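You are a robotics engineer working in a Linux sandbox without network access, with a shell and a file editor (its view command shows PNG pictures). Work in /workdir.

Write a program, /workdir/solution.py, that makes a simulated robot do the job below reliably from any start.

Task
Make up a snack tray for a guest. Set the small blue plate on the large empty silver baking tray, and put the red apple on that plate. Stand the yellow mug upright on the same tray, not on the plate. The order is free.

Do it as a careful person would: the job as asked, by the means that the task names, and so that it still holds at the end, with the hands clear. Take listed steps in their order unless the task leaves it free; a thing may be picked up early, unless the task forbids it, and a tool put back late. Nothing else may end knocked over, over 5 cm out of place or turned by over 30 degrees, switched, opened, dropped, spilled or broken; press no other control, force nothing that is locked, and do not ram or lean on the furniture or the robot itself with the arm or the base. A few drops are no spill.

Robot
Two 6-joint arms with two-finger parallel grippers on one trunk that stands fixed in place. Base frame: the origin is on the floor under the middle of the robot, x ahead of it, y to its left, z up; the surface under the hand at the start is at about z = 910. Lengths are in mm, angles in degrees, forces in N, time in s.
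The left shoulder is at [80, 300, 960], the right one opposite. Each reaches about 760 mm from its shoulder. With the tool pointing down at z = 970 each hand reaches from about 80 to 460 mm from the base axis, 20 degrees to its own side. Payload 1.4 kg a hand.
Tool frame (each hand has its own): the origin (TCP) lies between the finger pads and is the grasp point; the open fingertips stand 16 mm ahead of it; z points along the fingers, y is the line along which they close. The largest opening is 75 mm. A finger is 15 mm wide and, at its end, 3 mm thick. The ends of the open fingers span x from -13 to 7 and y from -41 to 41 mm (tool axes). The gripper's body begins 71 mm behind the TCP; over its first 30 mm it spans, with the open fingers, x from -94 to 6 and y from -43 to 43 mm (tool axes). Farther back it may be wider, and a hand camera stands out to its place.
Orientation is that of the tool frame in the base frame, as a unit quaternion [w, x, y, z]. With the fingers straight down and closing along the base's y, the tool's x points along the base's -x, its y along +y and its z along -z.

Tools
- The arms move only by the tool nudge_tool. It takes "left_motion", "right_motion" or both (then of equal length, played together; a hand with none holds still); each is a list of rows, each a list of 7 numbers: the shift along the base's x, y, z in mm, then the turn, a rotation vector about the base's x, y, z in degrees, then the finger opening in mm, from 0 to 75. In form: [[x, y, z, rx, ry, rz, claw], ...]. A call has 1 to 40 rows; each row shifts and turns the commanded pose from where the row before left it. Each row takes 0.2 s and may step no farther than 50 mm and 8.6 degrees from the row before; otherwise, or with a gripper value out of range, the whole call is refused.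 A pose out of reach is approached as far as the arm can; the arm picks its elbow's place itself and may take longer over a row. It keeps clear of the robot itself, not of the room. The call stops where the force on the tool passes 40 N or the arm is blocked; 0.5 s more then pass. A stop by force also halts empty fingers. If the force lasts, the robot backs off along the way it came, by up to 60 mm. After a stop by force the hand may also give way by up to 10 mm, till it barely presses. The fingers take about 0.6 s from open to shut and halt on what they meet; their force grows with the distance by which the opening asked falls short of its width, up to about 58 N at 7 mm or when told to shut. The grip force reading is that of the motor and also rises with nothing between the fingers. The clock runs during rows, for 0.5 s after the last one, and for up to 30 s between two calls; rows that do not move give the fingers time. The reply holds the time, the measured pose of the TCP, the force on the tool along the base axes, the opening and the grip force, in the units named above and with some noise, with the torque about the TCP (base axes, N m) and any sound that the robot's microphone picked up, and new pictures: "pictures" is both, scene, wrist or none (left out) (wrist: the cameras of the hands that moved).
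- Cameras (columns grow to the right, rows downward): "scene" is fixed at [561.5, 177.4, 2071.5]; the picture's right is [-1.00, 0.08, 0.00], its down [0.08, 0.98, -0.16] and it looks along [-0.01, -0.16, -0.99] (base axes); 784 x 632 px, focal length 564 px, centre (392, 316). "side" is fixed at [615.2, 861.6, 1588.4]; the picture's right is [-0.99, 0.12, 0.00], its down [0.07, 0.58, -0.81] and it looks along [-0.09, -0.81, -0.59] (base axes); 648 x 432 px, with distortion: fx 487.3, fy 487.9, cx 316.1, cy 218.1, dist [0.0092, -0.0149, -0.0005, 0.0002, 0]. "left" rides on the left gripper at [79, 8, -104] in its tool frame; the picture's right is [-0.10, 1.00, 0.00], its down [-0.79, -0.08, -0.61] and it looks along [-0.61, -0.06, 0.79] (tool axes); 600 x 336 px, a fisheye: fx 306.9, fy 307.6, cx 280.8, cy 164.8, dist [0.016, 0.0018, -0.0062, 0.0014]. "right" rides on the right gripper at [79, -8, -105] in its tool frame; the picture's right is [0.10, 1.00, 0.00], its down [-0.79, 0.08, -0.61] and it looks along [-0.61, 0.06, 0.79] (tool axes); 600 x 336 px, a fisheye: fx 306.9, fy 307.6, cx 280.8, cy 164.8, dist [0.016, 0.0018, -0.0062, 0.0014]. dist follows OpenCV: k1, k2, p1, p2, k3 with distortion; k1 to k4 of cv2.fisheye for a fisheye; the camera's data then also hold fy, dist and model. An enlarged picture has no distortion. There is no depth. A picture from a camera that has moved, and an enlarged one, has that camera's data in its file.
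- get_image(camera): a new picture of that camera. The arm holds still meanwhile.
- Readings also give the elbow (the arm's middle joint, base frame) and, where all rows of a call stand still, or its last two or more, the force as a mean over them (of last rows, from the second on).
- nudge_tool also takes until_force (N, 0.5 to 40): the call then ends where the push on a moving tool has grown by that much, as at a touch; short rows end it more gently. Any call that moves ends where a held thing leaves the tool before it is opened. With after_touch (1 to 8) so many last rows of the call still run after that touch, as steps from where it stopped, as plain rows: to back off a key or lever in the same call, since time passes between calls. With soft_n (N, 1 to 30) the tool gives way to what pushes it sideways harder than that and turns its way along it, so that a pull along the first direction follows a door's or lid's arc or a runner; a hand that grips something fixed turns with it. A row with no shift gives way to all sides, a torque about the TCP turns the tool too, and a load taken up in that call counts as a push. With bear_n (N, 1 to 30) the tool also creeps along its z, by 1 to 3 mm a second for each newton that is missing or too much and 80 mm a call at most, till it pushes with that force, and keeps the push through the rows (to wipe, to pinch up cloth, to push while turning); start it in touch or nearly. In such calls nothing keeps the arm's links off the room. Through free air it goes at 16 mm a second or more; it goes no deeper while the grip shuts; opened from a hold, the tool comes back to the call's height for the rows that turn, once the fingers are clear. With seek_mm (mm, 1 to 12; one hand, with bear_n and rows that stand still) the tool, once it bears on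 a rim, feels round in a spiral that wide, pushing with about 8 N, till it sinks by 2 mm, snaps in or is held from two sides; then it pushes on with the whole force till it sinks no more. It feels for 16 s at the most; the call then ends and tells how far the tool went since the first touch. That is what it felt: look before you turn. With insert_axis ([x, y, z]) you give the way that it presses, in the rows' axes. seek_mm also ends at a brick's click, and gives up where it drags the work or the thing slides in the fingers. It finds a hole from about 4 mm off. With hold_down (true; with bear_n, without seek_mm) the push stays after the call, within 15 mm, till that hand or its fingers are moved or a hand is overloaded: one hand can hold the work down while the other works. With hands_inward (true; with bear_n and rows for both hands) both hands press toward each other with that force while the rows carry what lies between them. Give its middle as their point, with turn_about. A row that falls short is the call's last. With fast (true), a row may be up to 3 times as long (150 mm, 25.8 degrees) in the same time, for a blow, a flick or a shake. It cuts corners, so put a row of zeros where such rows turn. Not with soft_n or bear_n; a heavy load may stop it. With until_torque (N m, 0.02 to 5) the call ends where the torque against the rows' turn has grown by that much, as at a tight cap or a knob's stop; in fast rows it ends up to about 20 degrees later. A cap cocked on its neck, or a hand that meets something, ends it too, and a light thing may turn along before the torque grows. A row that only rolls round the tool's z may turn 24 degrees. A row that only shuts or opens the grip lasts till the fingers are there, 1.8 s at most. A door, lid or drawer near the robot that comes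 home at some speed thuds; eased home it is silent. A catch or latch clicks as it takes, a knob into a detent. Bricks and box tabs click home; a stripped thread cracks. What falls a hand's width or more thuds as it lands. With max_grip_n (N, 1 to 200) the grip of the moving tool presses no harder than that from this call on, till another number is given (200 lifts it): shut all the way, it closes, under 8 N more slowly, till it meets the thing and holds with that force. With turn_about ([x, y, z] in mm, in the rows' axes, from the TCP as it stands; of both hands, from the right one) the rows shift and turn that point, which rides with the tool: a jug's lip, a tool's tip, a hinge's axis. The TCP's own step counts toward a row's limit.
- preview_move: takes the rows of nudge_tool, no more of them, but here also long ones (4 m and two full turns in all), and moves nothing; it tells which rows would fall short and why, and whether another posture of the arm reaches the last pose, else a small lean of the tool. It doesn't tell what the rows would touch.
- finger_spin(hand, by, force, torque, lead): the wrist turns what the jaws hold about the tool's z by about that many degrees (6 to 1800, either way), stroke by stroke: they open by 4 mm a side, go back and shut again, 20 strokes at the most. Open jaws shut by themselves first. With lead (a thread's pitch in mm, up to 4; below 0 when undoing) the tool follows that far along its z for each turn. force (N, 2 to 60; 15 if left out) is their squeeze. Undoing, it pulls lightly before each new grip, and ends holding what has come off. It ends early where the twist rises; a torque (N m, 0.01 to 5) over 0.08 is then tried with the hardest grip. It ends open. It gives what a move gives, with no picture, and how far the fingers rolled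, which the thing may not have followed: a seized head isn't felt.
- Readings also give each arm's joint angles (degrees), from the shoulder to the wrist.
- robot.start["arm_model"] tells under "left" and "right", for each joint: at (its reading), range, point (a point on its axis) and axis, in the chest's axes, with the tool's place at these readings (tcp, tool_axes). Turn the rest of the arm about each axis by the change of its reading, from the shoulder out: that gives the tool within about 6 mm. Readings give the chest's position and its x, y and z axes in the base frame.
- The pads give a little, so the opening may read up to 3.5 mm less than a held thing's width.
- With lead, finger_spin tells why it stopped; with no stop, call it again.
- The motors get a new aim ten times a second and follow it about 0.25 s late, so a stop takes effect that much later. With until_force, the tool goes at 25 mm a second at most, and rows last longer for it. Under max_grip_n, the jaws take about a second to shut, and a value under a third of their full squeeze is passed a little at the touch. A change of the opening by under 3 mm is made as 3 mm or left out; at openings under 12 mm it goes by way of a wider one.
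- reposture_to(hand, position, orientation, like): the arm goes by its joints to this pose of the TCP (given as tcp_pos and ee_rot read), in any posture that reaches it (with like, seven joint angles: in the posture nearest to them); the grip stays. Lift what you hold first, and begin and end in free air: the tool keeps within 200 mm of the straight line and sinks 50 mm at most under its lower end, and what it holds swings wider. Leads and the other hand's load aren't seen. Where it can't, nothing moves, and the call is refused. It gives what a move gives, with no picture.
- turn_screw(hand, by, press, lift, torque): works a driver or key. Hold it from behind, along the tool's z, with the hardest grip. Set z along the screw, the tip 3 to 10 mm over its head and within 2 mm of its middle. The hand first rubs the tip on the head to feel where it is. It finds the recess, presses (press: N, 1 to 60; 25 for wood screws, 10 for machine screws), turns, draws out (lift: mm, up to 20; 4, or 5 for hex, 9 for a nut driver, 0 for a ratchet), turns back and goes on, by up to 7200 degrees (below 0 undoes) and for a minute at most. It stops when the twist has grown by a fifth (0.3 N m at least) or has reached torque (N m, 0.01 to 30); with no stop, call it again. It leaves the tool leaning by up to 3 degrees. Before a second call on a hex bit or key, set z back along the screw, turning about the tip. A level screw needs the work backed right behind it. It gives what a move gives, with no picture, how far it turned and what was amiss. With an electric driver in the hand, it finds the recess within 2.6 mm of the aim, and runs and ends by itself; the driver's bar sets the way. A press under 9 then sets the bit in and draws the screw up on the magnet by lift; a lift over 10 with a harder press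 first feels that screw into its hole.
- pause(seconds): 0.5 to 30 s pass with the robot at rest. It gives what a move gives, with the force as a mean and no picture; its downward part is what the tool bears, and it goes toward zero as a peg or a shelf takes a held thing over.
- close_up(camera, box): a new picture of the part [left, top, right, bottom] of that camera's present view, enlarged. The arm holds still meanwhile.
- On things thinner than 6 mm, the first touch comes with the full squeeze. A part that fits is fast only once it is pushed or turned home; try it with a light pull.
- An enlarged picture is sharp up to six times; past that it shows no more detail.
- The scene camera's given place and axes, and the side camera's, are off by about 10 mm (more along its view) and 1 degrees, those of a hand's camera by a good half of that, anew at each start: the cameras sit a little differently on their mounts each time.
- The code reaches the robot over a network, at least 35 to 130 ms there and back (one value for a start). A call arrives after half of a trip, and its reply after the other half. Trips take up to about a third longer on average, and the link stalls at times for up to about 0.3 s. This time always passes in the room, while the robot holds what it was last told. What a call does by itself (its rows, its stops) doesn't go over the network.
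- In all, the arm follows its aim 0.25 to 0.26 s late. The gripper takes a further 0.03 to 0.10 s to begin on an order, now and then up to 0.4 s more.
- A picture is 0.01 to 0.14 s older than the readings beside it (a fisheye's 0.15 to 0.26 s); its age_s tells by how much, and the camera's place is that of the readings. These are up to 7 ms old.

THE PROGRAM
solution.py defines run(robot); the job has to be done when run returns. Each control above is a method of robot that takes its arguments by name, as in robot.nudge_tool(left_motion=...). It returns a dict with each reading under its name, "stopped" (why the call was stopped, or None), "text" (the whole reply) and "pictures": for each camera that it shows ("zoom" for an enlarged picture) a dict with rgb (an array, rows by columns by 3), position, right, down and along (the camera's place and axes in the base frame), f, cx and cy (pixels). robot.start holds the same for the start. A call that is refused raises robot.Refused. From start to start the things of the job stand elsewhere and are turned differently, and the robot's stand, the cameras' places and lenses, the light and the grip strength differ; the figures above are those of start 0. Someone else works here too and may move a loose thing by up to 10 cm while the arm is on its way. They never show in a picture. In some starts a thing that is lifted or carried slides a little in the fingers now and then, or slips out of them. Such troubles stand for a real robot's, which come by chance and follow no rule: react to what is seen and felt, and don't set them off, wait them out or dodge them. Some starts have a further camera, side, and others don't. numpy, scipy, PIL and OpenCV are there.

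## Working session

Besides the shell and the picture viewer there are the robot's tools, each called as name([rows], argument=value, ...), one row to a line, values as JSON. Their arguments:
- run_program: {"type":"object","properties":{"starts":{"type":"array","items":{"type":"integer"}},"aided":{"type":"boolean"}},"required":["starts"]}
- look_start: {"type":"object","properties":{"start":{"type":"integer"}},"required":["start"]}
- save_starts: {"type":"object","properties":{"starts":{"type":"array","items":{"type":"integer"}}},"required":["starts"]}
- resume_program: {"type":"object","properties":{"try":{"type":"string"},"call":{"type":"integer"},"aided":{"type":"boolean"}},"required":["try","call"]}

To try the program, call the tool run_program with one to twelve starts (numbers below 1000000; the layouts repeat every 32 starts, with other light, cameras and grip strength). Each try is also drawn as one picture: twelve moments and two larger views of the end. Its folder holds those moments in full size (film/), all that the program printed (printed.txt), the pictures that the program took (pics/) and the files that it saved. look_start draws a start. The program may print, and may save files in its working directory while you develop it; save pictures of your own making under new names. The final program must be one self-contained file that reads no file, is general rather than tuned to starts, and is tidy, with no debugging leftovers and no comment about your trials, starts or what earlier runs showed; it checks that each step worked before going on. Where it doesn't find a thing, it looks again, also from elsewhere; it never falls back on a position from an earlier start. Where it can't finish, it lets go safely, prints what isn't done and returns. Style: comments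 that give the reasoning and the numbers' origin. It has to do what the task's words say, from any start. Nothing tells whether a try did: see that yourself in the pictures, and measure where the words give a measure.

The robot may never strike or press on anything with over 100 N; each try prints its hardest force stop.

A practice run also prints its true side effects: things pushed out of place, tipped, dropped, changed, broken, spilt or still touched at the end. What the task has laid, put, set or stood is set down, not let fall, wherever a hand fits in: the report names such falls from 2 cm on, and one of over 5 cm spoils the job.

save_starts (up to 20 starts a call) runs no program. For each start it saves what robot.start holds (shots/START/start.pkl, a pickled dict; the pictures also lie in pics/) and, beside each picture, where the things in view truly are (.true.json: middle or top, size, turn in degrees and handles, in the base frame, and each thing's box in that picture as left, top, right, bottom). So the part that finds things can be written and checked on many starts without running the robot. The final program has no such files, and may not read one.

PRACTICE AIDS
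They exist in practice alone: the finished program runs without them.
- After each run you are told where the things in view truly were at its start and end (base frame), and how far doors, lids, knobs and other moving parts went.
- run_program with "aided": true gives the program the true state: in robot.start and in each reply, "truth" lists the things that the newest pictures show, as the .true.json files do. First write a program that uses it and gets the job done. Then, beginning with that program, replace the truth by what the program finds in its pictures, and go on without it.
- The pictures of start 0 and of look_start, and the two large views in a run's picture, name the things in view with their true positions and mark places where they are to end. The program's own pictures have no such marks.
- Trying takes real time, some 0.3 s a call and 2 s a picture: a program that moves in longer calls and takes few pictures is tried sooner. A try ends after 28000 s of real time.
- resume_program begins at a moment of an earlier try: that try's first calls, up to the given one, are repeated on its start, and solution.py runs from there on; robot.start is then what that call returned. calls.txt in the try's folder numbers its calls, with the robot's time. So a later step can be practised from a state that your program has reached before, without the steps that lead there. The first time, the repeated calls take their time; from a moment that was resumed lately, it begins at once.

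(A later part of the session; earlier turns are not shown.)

```bash
cd /workdir; f(){ sed 's/ up \[[^]]*\]//; s/ d \[[^]]*\]//; s/  */ /g' | cut -c1-175; }; awk '$1>=118 && $1<=186' runs/027_start304/log.txt | grep "apple\|grip\|TROUBLE" | sed 's/SURVEY.*| apple/SURVEY apple/; s/CHANGED.*| apple/CHANGED apple/' | f | head -24; echo; awk '$1>=278' runs/027_start302/log.txt | grep "apple\|grip 0" | sed 's/SURVEY.*| plate \([^|]*\)|.*| apple/SURVEY plate \1 apple/; s/mug_first False //' | f | head -34
```

```text
123 v17 CHANGED apple [760.3 106.5 910. ] m1.00
126 v18 locate apple [798.2 117.2 930.1] m0.97 v1.00 tool [-27.9 40.5 173.1] w75.0 T[791. 127. 940.] tilt0 yaw-58
126 PLAN left apple mug_first False cost 33.87 35.08 tilt 70.0 yaw -24 y [0.5 0.6 0.6]
130 v19 locate apple [790.3 128.3 931.1] m0.92 v1.00 tool [12. 3.4 86.3] w75.0 T[791. 127. 940.] tilt0 yaw-58
133 v20 locate apple [788.2 129.2 931.5] m0.86 v1.00 tool [ 4. -1.1 57.2] w75.0 T[791. 127. 940.] tilt0 yaw-58
136 v21 locate apple [787. 133.4 932.2] m0.74 v1.00 tool [ 4.2 4.1 29.7] w75.0 T[791. 127. 940.] tilt0 yaw-58
142 grip 0.0 58.1 26.9 [775.3 135.9 971.5]
147 TROUBLE the left arm stopped: stopped in row 2 (left hand): the held thing left the tool; the commanded pose is now the measured one
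148 grip 75.0 75.0 0.0 [ 769.5 137.7 1021. ]
154 v22 SURVEY apple [788.2 89.2 910. ] m1.00 clutter 129
154 PLAN left apple mug_first False cost 71.04 71.78 tilt 70.0 yaw -24 y [0.5 0.6 0.6]
154 PLAN right apple mug_first False cost 312.67 313.25 tilt 70.0 yaw 38 y [-0.6 0.5 -0.6]
167 v23 locate apple [810.8 108.6 932.9] m0.80 v1.00 tool [ -1.6 -16.7 103.8] w75.0 T[812. 113. 940.] tilt51 yaw-78
167 PLAN left apple mug_first False cost 66.42 67.17 tilt 70.0 yaw -24 y [0.5 0.6 0.6]
170 v24 locate apple [810.6 109.1 931.5] m0.80 v1.00 tool [ 4.5 -0.1 97.1] w75.0 T[812. 113. 940.] tilt51 yaw-78
174 v25 locate apple [810.5 111.4 929.9] m0.84 v1.00 tool [ 7.5 -1. 59.6] w75.0 T[812. 113. 940.] tilt51 yaw-78
176 v26 locate apple [809.4 113.1 930.5] m0.60 v1.00 tool [ 1.8 5.3 42. ] w75.0 T[812. 113. 940.] tilt51 yaw-78
185 grip 0.0 0.0 31.4 [770.1 122.4 954.5]
185 TROUBLE the apple was missed
186 grip 75.0 74.9 0.0 [770.6 121.5 961. ]

282 grip 0.0 0.0 21.8 [ 653.7 48.9 1026.8]
290 v36 SURVEY plate [697.3 44.8 914. ] m0.96 apple [686.9 47.4 919. ] m1.00 clutter 134
290 v37 SURVEY plate [697.4 44.7 914. ] m0.96 apple [686.9 47.4 919. ] m1.00 clutter 132
290 PLAN left apple cost 0.91 1.54 tilt 58.0 yaw -13 y [ 0.1 1. -0.1]
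304 v38 locate apple [671.8 36.5 932.9] m0.62 v1.00 tool [ 0.4 -5.4 76.1] w75.0 T[683. 34. 949.] tilt0 yaw-41
304 PLAN left apple cost 0.64 0.96 tilt 58.0 yaw -13 y [ 0.1 1. -0.1]
307 v39 locate apple [668.4 37. 933.3] m0.62 v1.00 tool [-1.4 -1. 87.7] w75.0 T[683. 34. 949.] tilt0 yaw-41
310 v40 locate apple [660.5 40.9 937.3] m0.54 v1.00 tool [ 1.4 2.8 43.8] w75.0 T[683. 34. 949.] tilt0 yaw-41
313 v41 locate apple [649.1 41.8 941.2] m0.54 v0.86 tool [-0.2 -1.8 14.5] w75.0 T[683. 34. 949.] tilt0 yaw-41
322 grip 0.0 0.0 31.3 [645. 43.4 974.3]
322 TROUBLE the apple was missed
329 v42 SURVEY plate [697.3 44.8 914. ] m0.96 apple [686.8 47.4 919. ] m1.00 clutter 133
329 v43 SURVEY plate [697.3 44.7 914. ] m0.96 apple [686.8 47.4 919. ] m1.00 clutter 132
329 PLAN left apple cost 0.56 0.62 tilt 58.0 yaw -14 y [ 0.1 1. -0.1]
343 v44 locate apple [702.1 29.6 914.7] m0.75 v1.00 tool [ 2.8 -0.7 157.6] w75.0 T[683. 34. 949.] tilt0 yaw-41
343 PLAN left apple cost 1.73 2.34 tilt 64.0 yaw -43 y [0.7 0.6 0.3]
348 v45 locate apple [712. -18.3 917.4] m0.59 v1.00 tool [-21.8 -20.8 134.6] w75.0 T[683. 34. 949.] tilt0 yaw-41
348 TROUBLE the apple is not seen where it was
355 v46 SURVEY plate [697.3 44.7 914. ] m0.96 apple [686.9 47.4 919. ] m1.00 clutter 131
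355 v47 SURVEY plate [697.3 44.8 914. ] m0.96 apple [686.9 47.4 919. ] m1.00 clutter 132
355 PLAN left apple cost 1.9 2.43 tilt 64.0 yaw -13 y [-0. 0.9 -0.4]
369 v48 locate apple [772. 44.1 900. ] m0.80 v1.00 tool [-15.1 33.8 172.4] w75.0 T[683. 34. 949.] tilt0 yaw-41
369 TROUBLE the apple is not seen where it was
376 v49 SURVEY plate [697.3 44.8 914. ] m0.96 apple [686.8 47.4 919. ] m1.00 clutter 131
376 v50 SURVEY plate [697.3 44.7 914. ] m0.96 apple [686.9 47.4 919. ] m1.00 clutter 133
376 PLAN left apple cost 2.49 3.03 tilt 64.0 yaw -23 y [ 0.1 0.9 -0.4]
390 v51 locate apple [749.9 27. 909.1] m0.64 v1.00 tool [ -7.2 16.2 147.3] w75.0 T[683. 34. 949.] tilt0 yaw-41
390 PLAN left apple cost 5.23 8.14 tilt 70.0 yaw -32 y [0.6 0.6 0.5]
397 v52 locate apple NONE T[689. 31. 949.] tilt0 yaw-40
397 TROUBLE the apple is not seen where it was
406 v53 SURVEY plate [652.9 61.7 914. ] m0.91 apple [637.1 88.2 919. ] m1.00 clutter 131
406 v54 SURVEY plate [653. 61.7 914. ] m0.93 apple [637. 88.3 919. ] m1.00 clutter 131
406 PLAN left apple cost 1.74 1.99 tilt 64.0 yaw -20 y [0.5 0.8 0.3]
420 v55 locate apple [646.1 62.1 920.4] m0.62 v1.00 tool [ 17.3 -36.3 58.5] w75.0 T[635. 73. 949.] tilt51 yaw-30
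```

```bash
cd /workdir; ls dev; cat dev/build.sh; wc -l dev/p*.py solution.py
```

```text
build.sh
col.py
final_v1.py
lib.py
manh.py
mont.py
p0_const.py
p1_geom.py
p2_arm.py
p3_motion.py
p4_vision.py
p5_hand.py
p6_plan.py
p7_job.py
summ.py
t_cal.py
t_held.py
t_kin.py
t_lag.py
t_log.py
t_pic.py
t_plan.py
t_scene.py
t_x.py
tips.py
tips2.py
x_again.py
x_base.py
x_blind.py
x_dev.py
x_drop.py
x_drop2.py
x_log.py
#!/bin/bash
# build.sh [final]: concatenates the modules; without "final" the dev hooks are appended
cd /workdir
if [ "$1" = final ]; then cat dev/p[0-9]_*.py > solution.py; else cat dev/p[0-9]_*.py dev/x_dev.py > solution.py; fi
python3 -m py_compile solution.py
    25 dev/p0_const.py
   130 dev/p1_geom.py
    85 dev/p2_arm.py
   138 dev/p3_motion.py
   273 dev/p4_vision.py
    68 dev/p5_hand.py
   313 dev/p6_plan.py
   409 dev/p7_job.py
  1441 solution.py
  2882 total
```

```bash
cd /workdir; cat solution.py | sed -n 1,420p
```

```text
"""Makes up a snack tray: the blue plate on the baking tray, the apple on the plate, the mug beside it.

The scene camera gives the layout, to within a few centimetres. Each grasp is then steered by the hand's own
camera, which measures the thing against the fingers, so that the errors of the arm's readings drop out. Things
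are carried low and in short stretches, with a look after each, and are set down by feel. After every attempt
the arm leaves the view and a new survey decides what is still to do; the same loop takes up a thing that was
moved or has slipped. Lengths are in mm and angles in degrees, in the base frame unless stated.
"""
import cv2
import numpy as np
from scipy import ndimage, optimize
from scipy.spatial.transform import Rotation

TOP = 910.0                                     # height of the worktop, from the robot's description
AREA = ((200.0, -750.0), (1000.0, 750.0))       # the part of it that the two arms can reach, with a margin
OPEN = 75.0                                     # the fingers' largest opening
CAMERA = np.array([79.0, 0.0, -104.0])          # about where a hand's camera sits, in the tool frame

# Sizes of the things, as measured on them; the shapes of the plate, apple and mug follow the picture functions.
TRAY_SIZE = (390.0, 270.0, 18.0)
TRAY_CORNER = 22.0      # radius of the tray's corners
TRAY_WALL = 16.0        # from its outer edge to its flat floor
TRAY_FLOOR = 4.0        # height of that floor over the worktop
PLATE_FLOOR = 5.0       # height of the plate's flat middle over its foot
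BOARD = 14.0            # thickness of the dark stone board

UP = np.array([0.0, 0.0, 1.0])


def unit(v):
    return v / np.linalg.norm(v, axis=-1, keepdims=True)


def turn(vector_deg):
    """Rotation matrix of a rotation vector in degrees."""
    return Rotation.from_rotvec(vector_deg, degrees=True).as_matrix()


def turn_between(a, b):
    """Rotation vector (degrees, base axes) that takes orientation a to b."""
    return Rotation.from_matrix(b @ a.T).as_rotvec(degrees=True)


def heading(degrees):
    """Level unit vector(s) at this angle from the base's x."""
    a = np.radians(degrees)
    return np.stack([np.cos(a), np.sin(a), np.zeros_like(a)], axis=-1)


def bearing(v):
    """Angle of a direction from the base's x, seen from above."""
    return np.degrees(np.arctan2(v[1], v[0]))


def wrap(degrees):
    return (degrees + 180.0) % 360.0 - 180.0


def tool_axes(yaw, tilt, roll):
    """Tool orientation: fingers tilted from straight down toward `yaw`, then rolled about themselves."""
    down = np.diag([-1.0, 1.0, -1.0])
    return (turn(np.multiply.outer(yaw, UP)) @ turn(np.multiply.outer(tilt, [0, -1, 0])) @ down
            @ turn(np.multiply.outer(roll, UP)))


def combinations(*values):
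    """Every combination of the given values, as flat arrays."""
    return [g.ravel() for g in np.meshgrid(*values, indexing="ij")]


def between(a, b, t):
    """The pose a fraction t of the way from pose a to pose b."""
    return a[0] + t * (b[0] - a[0]), turn(t * turn_between(a[1], b[1])) @ a[1]


def stacked(poses):
    """A list of poses as one array of places and one of orientations."""
    return tuple(np.array(part) for part in zip(*poses))


def apart(a, b):
    """Level distance between points."""
    return np.linalg.norm((a - b)[..., :2], axis=-1)


class View:
    """A picture with its camera model; points are in the base frame."""

    def __init__(self, picture):
        self.rgb = np.ascontiguousarray(picture["rgb"])
        self.height, self.width = self.rgb.shape[:2]
        self.position = np.array(picture["position"], float)
        self.axes = np.column_stack([picture[k] for k in ("right", "down", "along")]).astype(float)
        self.f = np.array([picture["f"], picture.get("fy", picture["f"])], float)
        self.centre = np.array([picture["cx"], picture["cy"]], float)
        self.model = picture.get("model")
        self.dist = np.array(picture.get("dist", np.zeros(5)), float)
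        self.hidden = np.zeros((self.height, self.width), np.uint8)    # where the robot's own hand is
        # Ratios of the colour channels hardly change with shade; the 8 keeps the grain of dark parts quiet.
        logs = np.log(cv2.GaussianBlur(self.rgb.astype(np.float32), (0, 0), 0.8) + 8)
        self.light = logs.mean(axis=2)
        self.red = logs[..., 0] - logs[..., 1]
        self.warm = logs[..., 1] - logs[..., 2]

    def _fisheye(self, angle):
        a2 = angle * angle
        k = self.dist
        return angle * (1 + a2 * (k[0] + a2 * (k[1] + a2 * (k[2] + a2 * k[3]))))

    def _radial(self, r2):
        return 1 + r2 * (self.dist[0] + r2 * self.dist[1])

    def project(self, points):
        """Pixel positions of points."""
        c = (np.asarray(points, float) - self.position) @ self.axes
        if self.model == "fisheye":
            r = np.maximum(np.hypot(c[..., 0], c[..., 1]), 1e-9)
            xy = c[..., :2] * (self._fisheye(np.arctan2(r, c[..., 2])) / r)[..., None]
        else:
            xy = c[..., :2] / np.maximum(c[..., 2:], 1e-6)
            xy = xy * self._radial(np.minimum((xy * xy).sum(-1), 2.0))[..., None]
        return xy * self.f + self.centre

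    def rays(self, pixels):
        """Unit directions in which these pixels look."""
        xy = (np.asarray(pixels, float) - self.centre) / self.f
        r = np.maximum(np.linalg.norm(xy, axis=-1), 1e-9)
        if self.model == "fisheye":
            angle = r.copy()
            for _ in range(4):
                angle = angle + r - self._fisheye(angle)
            c = np.concatenate([xy * (np.sin(angle) / r)[..., None], np.cos(angle)[..., None]], -1)
        else:
            xy = xy / self._radial(r * r)[..., None]
            c = unit(np.concatenate([xy, np.ones_like(r)[..., None]], -1))
        return c @ self.axes.T

    def on_level(self, pixels, z):
        """Where the rays through these pixels meet the level plane at height z."""
        d = self.rays(pixels)
        return self.position + d * ((z - self.position[2]) / np.minimum(d[..., 2:], -1e-3))

    def shows(self, pixels):
        """Which pixel positions lie within the picture and are not behind the hand."""
        u, v = np.round(pixels[..., 0]).astype(int), np.round(pixels[..., 1]).astype(int)
        within = (u >= 2) & (v >= 2) & (u < self.width - 2) & (v < self.height - 2)
        return within & (self.hidden[np.where(within, v, 0), np.where(within, u, 0)] == 0)

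    def pixels_per_mm(self, point):
        return self.f[0] / np.linalg.norm(point - self.position)


def sample(image, pixels):
    """Bilinear values of an image at pixel positions of any shape."""
    return ndimage.map_coordinates(image, [pixels[..., 1], pixels[..., 0]], order=1, mode="nearest")


class Trouble(Exception):
    """A step did not work; the job goes on with a fresh look."""


class Linkage:
    """Closed-form kinematics of one arm, with the lengths taken from robot.start["arm_model"].

    Angles: swing about the upright, shoulder, elbow, wrist pitch, wrist yaw (0 in the arm's plane), roll.
    """

    def __init__(self, model, chest):
        swing, shoulder, _, elbow, pitch, yaw, _ = np.array(model["point"]) + chest
        axes = np.array(model["tool_axes"])
        tcp = np.array(model["tcp"]) + chest
        self.foot = np.array([swing[0], swing[1], shoulder[2]])
        self.shoulder_out = np.linalg.norm((shoulder - swing)[:2])
        self.upper = np.linalg.norm(elbow - shoulder)
        self.fore = np.linalg.norm(pitch - elbow)
        # The wrist's middle is where the yaw axis passes the pitch joint most closely.
        yaw_axis = unit(np.array(model["axis"][5]))
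        wrist = yaw + yaw_axis * ((pitch - yaw) @ yaw_axis)
        self.drop = np.linalg.norm(wrist - pitch)
        self.tcp_from_wrist = axes @ (tcp - wrist) * [1, 0, 1]
        bend = np.degrees(np.arccos(unit(elbow - shoulder) @ unit(pitch - elbow)))
        self.straight = model["at"][3] - bend
        ranges = np.array(model["range"], float)[[0, 1, 3, 4, 5, 6]]
        ranges[0] = [-140, 140]               # what the swing has both ways, whichever way its reading counts
        ranges[2, 0] = self.straight + 6      # the elbow must not pass through straight and fold downward
        ranges[4] -= 90
        self.low, self.high = ranges.T

    def solve(self, p, R):
        """Joint angles of tool poses (any number), and their room: degrees to the nearest joint's end.

        Near full stretch the elbow turns far for a millimetre, so there 2 mm of reach count as a degree.
        """
        wrist = p - R @ self.tcp_from_wrist - self.foot
        swing = np.arctan2(wrist[..., 1], wrist[..., 0])
        out = heading(np.degrees(swing))
        left = np.cross(UP, out)
        x, z = R[..., 0], R[..., 2]
        yaw = np.arcsin(np.clip((z * left).sum(-1), -1, 1))
        pitch = np.arctan2((z * out).sum(-1), z[..., 2]) % (2 * np.pi)
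        r = np.hypot(wrist[..., 0], wrist[..., 1]) - self.drop * np.sin(pitch) - self.shoulder_out
        h = wrist[..., 2] - self.drop * np.cos(pitch)
        d = np.hypot(r, h)
        a, b = self.upper, self.fore
        shoulder = np.arctan2(r, h) - np.arccos(np.clip((a * a + d * d - b * b) / (2 * a * d), -1, 1))
        bend = np.arccos(np.clip((d * d - a * a - b * b) / (2 * a * b), -1, 1))
        elbow = bend + np.radians(self.straight)
        x0 = np.cross(left, np.sin(pitch)[..., None] * out + np.cos(pitch)[..., None] * UP)
        roll = np.arctan2((x * np.cross(z, x0)).sum(-1), (x * x0).sum(-1))
        q = np.degrees(np.stack(np.broadcast_arrays(swing, shoulder, elbow, pitch - shoulder - elbow, yaw, roll), -1))
        return q, np.minimum(np.minimum(q - self.low, self.high - q).min(-1), (a + b - 2 - d) / 2)

    def joints(self, q):
        """Places of the elbow, the pitch joint and the wrist's middle."""
        out = heading(q[..., 0])

        def link(degrees):
            a = np.radians(degrees)[..., None]
            return np.sin(a) * out + np.cos(a) * UP

        elbow = self.foot + self.shoulder_out * out + self.upper * link(q[..., 1])
        pitch = elbow + self.fore * link(q[..., 1] + q[..., 2] - self.straight)
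        return elbow, pitch, pitch + self.drop * link(q[..., 1:4].sum(-1))

    def pose(self, q):
        """Tool pose of one set of joint angles."""
        q = np.asarray(q, float)
        R = tool_axes(q[0], 180 - q[1:4].sum(), 0) @ turn([-q[4], 0, 0]) @ turn([0, 0, q[5]])
        return self.joints(q)[2] + R @ self.tcp_from_wrist, R

    def nearest(self, p, R):
        """This pose, or the nearest within reach at the same height: drawn toward the shoulder and tilted outward."""
        if self.solve(p, R)[1] >= 1:
            return p, R
        out = heading(bearing(p - self.foot))
        draw, tilt = combinations(np.arange(0, 121, 2.0), np.arange(0, 41, 2.0))
        ps, Rs = p - draw[:, None] * out, turn(tilt[:, None] * np.cross(out, UP)) @ R
        # Tilting swings the camera down, and a load with it, so it counts for more than drawing back.
        best = np.argmin(draw + 6 * tilt + 200 * np.maximum(1 - self.solve(ps, Rs)[1], 0))
        return ps[best], Rs[best]


def eased(count):
    """Fractions of a move, one a row, that start and end gently."""
    t = np.arange(1, count + 1) / count
    return t if count < 4 else 0.4 * t + 0.6 * (1 - np.cos(np.pi * t)) / 2


def length_in_rows(a, b, step):
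    """Rows that a move between two poses takes at `step` mm a row; the eased middle is 1.35 times the mean."""
    degrees = min(8.0, step / 4 + 2)
    return 1.35 * max(np.linalg.norm(b[0] - a[0]) / step, np.linalg.norm(turn_between(a[1], b[1])) / degrees)


def line(a, b, step):
    """Poses along the straight way from pose a to pose b."""
    count = int(np.ceil(length_in_rows(a, b, step) - 1e-3))
    return [between(a, b, t) for t in eased(count)] if count > 0 else []


class Arm:
    """One arm: its readings, its moves and its camera.

    The joints are soft, so each lags its command by a friction angle against its last motion and by the sag under
    a load. Moves name the poses that the readings should show; both lags are added to the commands.
    """

    # Half the play between a joint's rest coming from one side and from the other, in degrees, taken on the low side.
    FRICTION = np.array([0.15, 0.5, 0.3, 0.25, 0.3, 0.25])

    def __init__(self, robot, side):
        self.robot, self.side = robot, side
        self.linkage = Linkage(robot.start["arm_model"][side], np.array(robot.start["chest position"]))
        self._read(robot.start)
        self.aim = self.pose            # the commanded pose
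        self.play = np.zeros(6)         # which way each joint last moved, from -1 to 1
        self.sag = np.zeros(6)          # by how much each joint gives under the load
        self.opening = OPEN
        self.sign = 1 if side == "left" else -1
        self.mount = None               # the camera's place and axes in the tool frame
        self.offset = np.zeros(3)       # where this hand sees a thing, less where the scene camera sees it

    @property
    def pose(self):
        return self.p, self.R

    def _read(self, reply):
        self.reply = reply
        w, x, y, z = reply[self.side + "_ee_rot"]
        self.p = np.array(reply[self.side + "_tcp_pos"], float)
        self.R = Rotation.from_quat([x, y, z, w]).as_matrix()
        self.q = self.linkage.solve(self.p, self.R)[0]
        self.width = reply[self.side + "_gripper_width"]

    def _play(self, aims, wait=0, **options):
        """Sends commanded poses as rows (50 mm and 8.6 degrees at most, 40 a call), then `wait` still rows."""
        rows, last = [], self.aim
        for aim in aims:
            step = np.concatenate([aim[0] - last[0], turn_between(last[1], aim[1])])
            parts = int(max(np.linalg.norm(step[:3]) / 49.0, np.linalg.norm(step[3:]) / 8.5)) + 1
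            rows += [[*(step / parts).tolist(), float(self.opening)]] * parts
            last = aim
        rows += [[0.0] * 6 + [float(self.opening)]] * wait
        for first in range(0, len(rows), 40):
            try:
                self._read(self.robot.nudge_tool(**{self.side + "_motion": rows[first:first + 40]}, **options))
            except self.robot.Refused as refusal:
                raise Trouble(f"a move of the {self.side} arm was refused: {refusal}")
            if self.reply["stopped"]:       # after a stop the robot commands the measured pose
                self.aim, self.play, self.sag = self.pose, np.zeros(6), np.zeros(6)
                raise Trouble(f"the {self.side} arm stopped: {self.reply['stopped']}")
            # The command stays where the arm got to. Still rows don't change it, whatever the reply says of them.
            if aims and "out of reach" in self.reply["text"]:
                last = self._aim_for(self.q)
                break
        self.aim = last

    def _aim_for(self, q):
        """The command under which the joints come to rest at the angles q."""
        aimed = q + self.sag + self.FRICTION * self.play
        return self.linkage.pose(np.clip(aimed, self.linkage.low, self.linkage.high))

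    def follow(self, poses, learn=True):
        """Moves through poses; with learn, what is left of the lag afterwards counts as sag from then on."""
        aims, last = [], self.q
        for pose in poses:
            q = self.linkage.solve(*self.linkage.nearest(*pose))[0]
            self.play = np.clip(self.play + (q - last) / 0.1, -1, 1)
            aims.append(self._aim_for(q))
            last = q
        self._play(aims)
        if learn:
            lag = self.linkage.solve(*self.aim)[0] - self.q
            self.sag = np.clip(lag - self.FRICTION * self.play, -7, 7)

    def settle(self, p, R, within=1.5, step=20.0, tries=3):
        """Goes straight to a pose and corrects until the readings agree with it."""
        p, R = self.linkage.nearest(p, R)
        for _ in range(tries):
            if np.linalg.norm(self.p - p) < within and np.linalg.norm(turn_between(self.R, R)) < within:
                break
            self.follow(line(self.pose, (p, R), step))

    def relax(self):
        """Commands the present pose, so that the arm neither bears a load nor presses on anything."""
        self.play, self.sag = np.zeros(6), np.zeros(6)
        self._play(line(self.aim, self.pose, 8.0))

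    def grip(self, opening, **options):
        """Opens or shuts the fingers and gives them the time for it."""
        self.opening = opening
        self._play([], wait=2, **options)

    def by_joints(self, a, b, step):
        """Poses from a to b with all joints turning evenly, so that every one is within reach."""
        qa, qb = self.linkage.solve(*a)[0], self.linkage.solve(*b)[0]
        coarse = [self.linkage.pose(qa + t * (qb - qa)) for t in np.linspace(0, 1, 5)]
        count = int(sum(length_in_rows(u, v, step) for u, v in zip(coarse, coarse[1:]))) + 1
        return [self.linkage.pose(qa + t * (qb - qa)) for t in eased(count)]

    def picture(self):
        """A picture of the hand's camera, after a still row: it is up to 0.26 s older than the readings."""
        self._play([], wait=1, pictures="wrist")
        return View(self.reply["pictures"][self.side])

    def calibrate(self, views):
        """Finds where the hand's camera sits; views: pictures of the open hand, the last one from here."""
        view = views[-1]
        shift, contrast = mount_error(view, np.mean([v.light for v in views], axis=0), self.p, self.R, self.width)
        self.mount = (self.R.T @ (view.position - self.p) + shift, self.R.T @ view.axes)
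        return contrast

    def look(self):
        """A picture of the hand's camera, placed by the calibrated mount, with the hand masked out."""
        view = self.picture()
        view.position, view.axes = self.p + self.R @ self.mount[0], self.R @ self.mount[1]
        hide_hand(view, self.p, self.R, self.width)
        return view


def revolved(profile):
    """Surface points of a round thing from its (radius, height) profile."""
    ring = heading(np.arange(0, 360, 5.0))
    return np.concatenate([r * ring + h * UP for r, h in profile])


def tray_rim():
    """Points round the tray's outer edge, just under its top."""
    half = np.array([TRAY_SIZE[0], TRAY_SIZE[1], 0]) / 2 - [TRAY_CORNER, TRAY_CORNER, 0]
    ring = heading(np.arange(2.5, 360, 5.0))
    return np.sign(ring) * half + TRAY_CORNER * ring + (TRAY_SIZE[2] - 2) * UP


class Shape:
    """What a thing looks like: its surface about the middle of its foot, and a map of its colour.

    contrast: by how much that map falls at the least across the thing's outline.
    """

    def __init__(self, name, surface, colour, contrast, mouth=None, glare=np.inf):
        self.name, self.surface, self.colour, self.contrast = name, surface, colour, contrast
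        self.mouth = mouth      # the ring round an opening that has another colour
        self.glare = glare      # the height from which a glossy top mirrors the window and shows no colour
        self.middle = UP * (surface[:, 2].max() + surface[:, 2].min()) / 2
        self.radius = np.linalg.norm(surface[:, :2], axis=1).max()

    def edges(self, view, foot, R, count=90):
        """Points on the thing's outline (own frame) and picture directions that lead out of its colour."""
        loops = [(self.surface, 1.0)] + ([] if self.mouth is None else [(self.mouth, -1.0)])
        points, normals = [], []
        for cloud, sign in loops:
            pixels = view.project(foot + cloud @ R.T)
            order = cv2.convexHull(pixels.astype(np.float32), returnPoints=False)[:, 0]
            order = np.append(order, order[0])
            run = np.append(0, np.cumsum(np.linalg.norm(np.diff(pixels[order], axis=0), axis=1)))
            at = np.linspace(0, run[-1], count, endpoint=False)
            spread = np.column_stack([np.interp(at, run, cloud[order, k]) for k in range(3)])
            pixels = view.project(foot + spread @ R.T)
            along = np.roll(pixels, -1, axis=0) - np.roll(pixels, 1, axis=0)
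            normal = unit(along[:, ::-1] * [1, -1] + 1e-9)
```

```bash
cd /workdir; sed -n 420,720p solution.py
```

```text
            normal = unit(along[:, ::-1] * [1, -1] + 1e-9)
            points.append(spread)
            normals.append(normal * sign * np.sign((normal * (pixels - pixels.mean(0))).sum()))
        points, normals = np.concatenate(points), np.concatenate(normals)
        keep = points[:, 2] < self.glare
        if self.mouth is not None and unit(view.position - foot) @ R[:, 2] > 0.75 and view.model != "fisheye":
            # Seen steeply from afar, a glossy side only mirrors what it stands on; the rim keeps its colour.
            keep = points[:, 2] > self.mouth[0, 2] - 5
        return points[keep], normals[keep]


class Sighting:
    """Where a thing was seen: the middle of its foot and its orientation.

    visible: the share of its outline that the picture shows; matched: the share of that which lies on an edge.
    """

    def __init__(self, shape, foot, R, matched=0.0, visible=0.0):
        self.shape, self.foot, self.R, self.matched, self.visible = shape, foot, R, matched, visible

    def shifted(self, offset):
        return Sighting(self.shape, self.foot + offset, self.R, self.matched, self.visible)

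    @property
    def tilt(self):
        return np.degrees(np.arccos(np.clip(self.R[2, 2], -1, 1)))

    @property
    def lean(self):
        """The turn that takes the upright to the thing's own axis."""
        return turn(np.degrees(np.cross(UP, self.R[:, 2])))


def blue(view):
    """Blue against red; dark parts are left out, as the black of the robot and the stone board is bluish too."""
    return np.clip(-view.red - view.warm, 0.0, 0.7) * np.clip(view.light - 3.6, 0, 1)


def red(view):
    """The apple runs from red to orange; the mug's yellow and the pinkish sachets are held down."""
    beyond_orange = np.maximum(view.warm - 2.2 * view.red, 0)
    return np.clip(view.red + 0.4 * np.minimum(view.warm, 0.9) - 0.6 * beyond_orange, 0.25, 1.1)


def yellow(view):
    """Wood has about equal red and warm ratios; lettuce has a negative red one."""
    return np.clip(view.warm - view.red + 3 * np.minimum(view.red + 0.02, 0), -0.05, 0.6)


def metal(view):
    """The tray's rim mirrors the white ceiling and window, so it is less red than the wood."""
    return -np.clip(view.red, -0.1, 0.35)


def fit_outline(view, start, freedom, reaches, pivot=None):
    """Moves a shape until its outline lies on colour edges of the picture.

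    freedom: how far (mm, degrees) x, y, z and the turns about them are likely to be from `start`.
    reaches: how far (mm) to look for the edge in each round.
    pivot: the point about which it turns, if not its middle.
    """
    shape = start.shape
    colour = shape.colour(view)
    freedom = np.maximum(np.array(freedom, float), 1e-3)
    scale = view.pixels_per_mm(start.foot + shape.middle)
    blur = max(1.0, 0.7 * scale)
    pivot = start.foot + start.R @ shape.middle if pivot is None else pivot
    x = np.zeros(6)

    def placed(x):
        change = turn(x[3:] * freedom[3:])
        return pivot + x[:3] * freedom[:3] + change @ (start.foot - pivot), change @ start.R

    for reach in reaches:
        foot, R = placed(x)
        points, normals = shape.edges(view, foot, R)
        pixels = view.project(foot + points @ R.T)
        span = max(reach * scale, 2.0)
        offsets = np.arange(-np.ceil(span + 2 * blur), np.ceil(span + 2 * blur) + 0.1, 0.5)
        across = pixels[:, None] + offsets[:, None] * normals[:, None]
        fall = -ndimage.gaussian_filter1d(sample(colour, across), 2 * blur, axis=1, order=1) * 5 * blur
        fall *= ndimage.minimum_filter1d(view.shows(across), int(4 * blur) | 1, axis=1)
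        best = np.argmax(fall * np.exp(-0.5 * (offsets / span) ** 2) * (np.abs(offsets) <= span), axis=1)
        strength = fall[np.arange(len(best)), best] / shape.contrast
        shown = view.shows(pixels + 2 * blur * normals) & view.shows(pixels - 2 * blur * normals)
        use = shown & (strength > 0.5)
        if use.sum() < 12:
            return Sighting(shape, foot, R)
        found = (pixels + offsets[best, None] * normals)[use]
        weight = np.sqrt(np.minimum(strength[use], 1.5) / 1.5)
        slack = max(0.3 * span, 1.0 * scale, 0.8)

        def misses(x):
            foot, R = placed(x)
            return ((view.project(foot + points[use] @ R.T) - found) * normals[use]).sum(1)

        def residuals(x):
            # Far misses count less (Cauchy), and neighbouring points share their errors, hence the half.
            m = misses(x) / slack
            return np.concatenate([0.5 * weight * np.sign(m) * np.sqrt(np.log1p(m * m)) * 2, x])

        x = optimize.least_squares(residuals, x, method="lm", max_nfev=80).x
    close = np.abs(misses(x)) < max(1.8 * scale, 1.2)
    return Sighting(shape, *placed(x), close.sum() / max(shown.sum(), 1), shown.mean())


def likely_places(view, shape, places, R, count):
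    """Those of the given foot places at which the shape's outline best parts its colour from the rest."""
    colour = shape.colour(view)
    scale = view.pixels_per_mm(places.mean(0) + shape.middle)
    size = int(4 * scale) | 1
    inner = cv2.dilate(cv2.blur(colour, (3, 3)), np.ones((size, size), np.uint8))
    outer = cv2.blur(colour, (size, size))
    # To save time, only the places are scored at which a dozen points of the surface meet the most colour.
    probes = 0.9 * (shape.surface[::len(shape.surface) // 12 + 1] - shape.middle) + shape.middle
    tint = sample(inner * (view.hidden == 0), view.project(places[:, None] + probes @ R.T)).mean(1)
    places = places[np.argsort(-tint)[:6000]]
    score = np.zeros(len(places))
    cell = np.floor(places[:, :2] / 80) @ [1, 1000]       # the outline changes with the place
    for key in np.unique(cell):
        here = cell == key
        points, normals = shape.edges(view, places[here].mean(0), R, 36)
        pixels = view.project(places[here, None] + points @ R.T)
        inside, outside = pixels - 2.5 * scale * normals, pixels + 7 * scale * normals
        shown = view.shows(inside) & view.shows(outside)
        step = np.minimum(sample(inner, inside) - sample(outer, outside), 2.5 * shape.contrast)
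        score[here] = (step * shown).sum(1) / np.maximum(shown.sum(1), 0.5 * len(points))
    best = []
    while len(best) < count and score.max() > 0.35 * shape.contrast:
        best.append(places[score.argmax()])
        score[np.linalg.norm(places - best[-1], axis=1) < 20] = 0
    return best


def grid(low, high, z, step=4.0):
    """Places at height z between two corners."""
    x, y = np.mgrid[low[0]:high[0]:step, low[1]:high[1]:step]
    return np.column_stack([x.ravel(), y.ravel(), np.full(x.size, z)])


def find(view, shape, places, freedom, R=np.eye(3), least=0.5):
    """The best sighting of a shape among the given foot places, or None."""
    fits = [fit_outline(view, Sighting(shape, place, R), freedom, (9, 6, 4, 3, 3))
            for place in likely_places(view, shape, places, R, 3)]
    fits = [fit for fit in fits if fit.matched >= least and fit.visible >= 0.3]
    return max(fits, key=lambda fit: fit.matched * np.sqrt(fit.visible), default=None)


def turned_to_handle(view, mug):
    """The mug's sighting with its x along the handle."""
    ways = heading(np.arange(0, 360, 5.0))
    loop = HANDLE[:, :1] * ways[:, None] + HANDLE[:, 1:] * UP
    pixels = view.project(mug.foot + loop @ mug.R.T)
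    body = np.zeros_like(view.hidden)
    outline = view.project(mug.foot + (MUG.surface * [1.1, 1.1, 1]) @ mug.R.T)
    cv2.fillConvexPoly(body, cv2.convexHull(outline.round().astype(np.int32)), 1)
    shown = view.shows(pixels) & (sample(body, pixels) == 0)
    size = int(4 * view.pixels_per_mm(mug.foot)) | 1
    colour = sample(cv2.dilate(yellow(view), np.ones((size, size), np.uint8)), pixels)
    wood = np.median(colour[shown]) if shown.any() else 0.0
    # What is hidden may be the handle: it counts a little, so that it wins where no handle shows.
    score = np.where(shown, np.minimum((colour - wood) / 0.3, 1.0), 0.25).mean(1)
    score = ndimage.gaussian_filter1d(score, 1.0, mode="wrap")
    return Sighting(MUG, mug.foot, mug.R @ turn([0, 0, 5.0 * score.argmax()]), mug.matched, mug.visible)


def find_clutter(view, known):
    """Upright cylinders (x, y, radius, top) over the green and yellow things that are not part of the job."""
    step = 4.0
    tint, shown, xy = top_view(view, view.warm - view.red, TOP + 25, step)
    light, redness = (top_view(view, image, TOP + 25, step)[0] for image in (view.light, view.red))
    coloured = (tint > np.median(tint[shown]) + 0.22) & (light > 3.9) & shown
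    for shape, radius in ((MUG, 100), (APPLE, 40)):       # the mug's rim is far above the level that is looked at
        if shape in known:
            coloured &= apart(xy, known[shape].foot[:2]) > radius
    coloured = ndimage.binary_dilation(ndimage.binary_opening(coloured), iterations=1)
    # The green lettuce is 46 mm high; the two yellow biscuits on their board end at 32.
    patches, count = ndimage.label(coloured)
    green = np.append(False, ndimage.mean(redness, patches, np.arange(1, count + 1)) < 0)[patches]
    rows = np.dstack([xy, np.full(green.shape, 6.0), TOP + np.where(green, 46, 32)])
    return rows[::2, ::2][coloured[::2, ::2]]


def top_view(view, image, z, step):
    """An image of this view as seen from straight above at height z, over the work area; rows run along x."""
    x, y = np.mgrid[AREA[0][0]:AREA[1][0]:step, AREA[0][1]:AREA[1][1]:step]
    pixels = view.project(np.stack([x, y, np.full(x.shape, float(z))], -1))
    return sample(image, pixels), view.shows(pixels), np.stack([x, y], -1)


def is_dark(view, light):
    """The stone board and the robot have less than 40 % of the brightness of the wood that fills most of a picture."""
    return light < np.percentile(view.light, 70) - 0.9


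def find_tray(view, height_freedom=0):
    """The tray: a bright rectangle of its size whose rim is less red and more streaked than the wood round it."""
    step, z = 3.0, TOP + TRAY_SIZE[2]
    light, shown, xy = top_view(view, view.light, z, step)
    grey = top_view(view, metal(view), z, step)[0]
    streaks = np.minimum(ndimage.gaussian_gradient_magnitude(light, 0.7), 0.15)
    rimlike = ((grey + 1.5 * streaks) * shown + -0.2 * ~shown).astype(np.float32)
    dark = (is_dark(view, light) | ~shown).astype(np.float32)
    k = np.arange(-85, 86) * step
    offsets = np.stack(np.meshgrid(k, k, indexing="ij"), -1)
    best = (-1.0, None)
    for yaw in np.arange(-90.0, 90.0, 3.0):
        depth = tray_depth(offsets @ turn([0, 0, yaw])[:2, :2])
        rim, beyond, floor = (depth > 0) & (depth < 12), (depth < -5) & (depth > -15), depth > 20
        score = (cv2.filter2D(rimlike, -1, rim / rim.sum() - beyond / beyond.sum())
                 - 0.3 * cv2.filter2D(dark, -1, floor / floor.sum()))
        if score.max() > best[0]:
            place = xy.reshape(-1, 2)[score.argmax()]
            best = (score.max(), Sighting(TRAY, np.append(place, TOP), turn([0, 0, yaw])))
    # The whole rim stands out from the wood by about 0.15; more than half of that is asked for.
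    return fit_outline(view, best[1], [10, 10, height_freedom, 0, 0, 3], (8, 5, 4)) if best[0] > 0.09 else None


def tray_depth(local):
    """How far points (tray's own x, y) lie inside its outer edge; negative outside."""
    d = np.abs(local[..., :2]) - (np.array(TRAY_SIZE[:2]) / 2 - TRAY_CORNER)
    return TRAY_CORNER - np.linalg.norm(np.maximum(d, 0), axis=-1) - np.minimum(d.max(-1), 0)


# Profiles are (radius, height) in mm. Of the plate only the rim shows as an edge.
PLATE = Shape("plate", revolved([(75, 17.5)]), blue, 0.12)
APPLE = Shape("apple", revolved([(19, 0), (29.3, 17), (32.7, 34), (28.5, 51), (19, 59.5)]), red, 0.12, glare=52)
MUG = Shape("mug", revolved([(36, 0)] + [(40, h) for h in np.linspace(6, 91, 8)]), yellow, 0.12,
            mouth=revolved([(36, 91)]))
TRAY = Shape("tray", tray_rim(), metal, 0.06)
# The middle line of the mug's handle: distance from the mug's axis, height.
HANDLE = np.array([(50, 78), (59, 77), (67, 71), (71, 60), (71, 48), (68, 36), (60, 26), (50, 22)], float)


# A finger's outline as its hand's camera sees it, from the pad's back edge round the tip to the outer face:
# tool x, distance from the pad's face, tool z. Traced in pictures of the open hand.
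FINGER_OUTLINE = np.array([(-22, 0, -4), (-8, 0, 11.2), (-4, 0, 14.7), (5, 0, 15), (6, 2, 16), (6, 3.5, 14),
                           (6, 7.7, -10), (6, 15.6, -30)])
# The finger as solid slices: tool z, back edge (tool x), thickness. The front edge stays at x = 6.
FINGER_SLICES = np.array([(15, -6, 3.5), (2, -16, 5.5), (-10, -28, 8), (-34, -48, 17.5), (-50, -62, 25),
                          (-54, -94, 26), (-71, -94, 26)])


def finger_slices(width, side, heights):
    """Corners of one finger's cross-sections at these tool z."""
    z, back, thick = FINGER_SLICES[::-1].T
    return np.array([[(x, side * (width / 2 + y), h) for x in (6, np.interp(h, z, back))
                      for y in (0, np.interp(h, z, thick))] for h in heights])


def hide_hand(view, p, R, width):
    """Marks the hand's own fingers and rail in the picture of its camera."""
    rail = np.array([(x, y, z) for x in (-94, 8) for y in np.linspace(-60, 60, 7) for z in (-62, -95)])
    parts = [rail]
    for side in (-1, 1):
        slices = finger_slices(width, side, np.arange(16.0, -72, -8))
        parts += [np.concatenate(pair) for pair in zip(slices, slices[1:])]
    for part in parts:
        cv2.fillConvexPoly(view.hidden, cv2.convexHull(view.project(p + part @ R.T).round().astype(np.int32)), 1)
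    view.hidden = cv2.dilate(view.hidden, np.ones((7, 7), np.uint8))


def mount_error(view, light, p, R, width):
    """How far (tool axes) a hand's camera sits from its stated place, judged by its dark fingertips.

    light: mean brightness of pictures taken at this opening, in which only the fingers stay put.
    Returns the shift and the mean contrast along the worse of the two fingers.
    """
    run = np.append(0, np.cumsum(np.linalg.norm(np.diff(FINGER_OUTLINE, axis=0), axis=1)))
    at = np.sort(np.append(np.linspace(0, run[-1], 26), np.linspace(run[3], run[5], 6)))
    outline = np.column_stack([np.interp(at, run, FINGER_OUTLINE[:, k]) for k in range(3)]) + [0, width / 2, 0]
    points = p + np.array([outline * [1, -1, 1], outline]) @ R.T
    pixels = view.project(points)
    normals = unit(np.gradient(pixels, axis=1)[..., ::-1] * [1, -1])
    normals *= np.sign((normals * (pixels - pixels.mean(1, keepdims=True))).sum((1, 2)))[:, None, None]

    def contrast(shifts, gap):
        pixels = view.project(points - (shifts @ view.axes.T)[:, None, None])
        step = sample(light, pixels + gap * normals) - sample(light, pixels - gap * normals)
        return np.tanh(step / 0.8).mean(2)

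    best = np.zeros(3)
    for reach, count, gap in ((18.0, 10, 3.5), (3.0, 5, 1.5), (0.8, 4, 1.0)):
        k = np.linspace(-reach, reach, 2 * count + 1)
        shifts = best + np.stack(np.meshgrid(k, k, 1.8 * k), -1).reshape(-1, 3)
        best = shifts[contrast(shifts, gap).sum(1).argmax()]
    return R.T @ view.axes @ best, contrast(best[None], 2.0).min()


def hand_balls(width, sign):
    """A hand (sign: 1 left, -1 right) as balls in the tool frame: middles and radii; surface points have none."""
    fingers = [finger_slices(width, side, [15, 4, -8, -21, -34, -48, -56, -71]) for side in (-1, 1)]
    fingers += [(f[3:, :2] + f[3:, 2:]) / 2 for f in fingers]
    rail = np.column_stack(combinations([-94, -69, -44, -19, 6], [-43, 43], [-71, -86, -101]))
    ends = np.column_stack(combinations([-94, 6], [-15, 15], [-71, -101]))
    points = np.concatenate([f.reshape(-1, 3) for f in fingers] + [rail, ends])
    # The motor lies on the roll axis, 44 mm beside the TCP; the camera is a 20 mm cube on a stalk.
    balls = np.array([(-44, 0, -120, 36), (-44, 0, -145, 36), (-44, 0, -170, 36), (15, 0, -128, 10),
                      (48, 0, -118, 12), (82, 8 * sign, -108, 17)], float)
    return np.concatenate([points, balls[:, :3]]), np.append(np.zeros(len(points)), balls[:, 3])
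```

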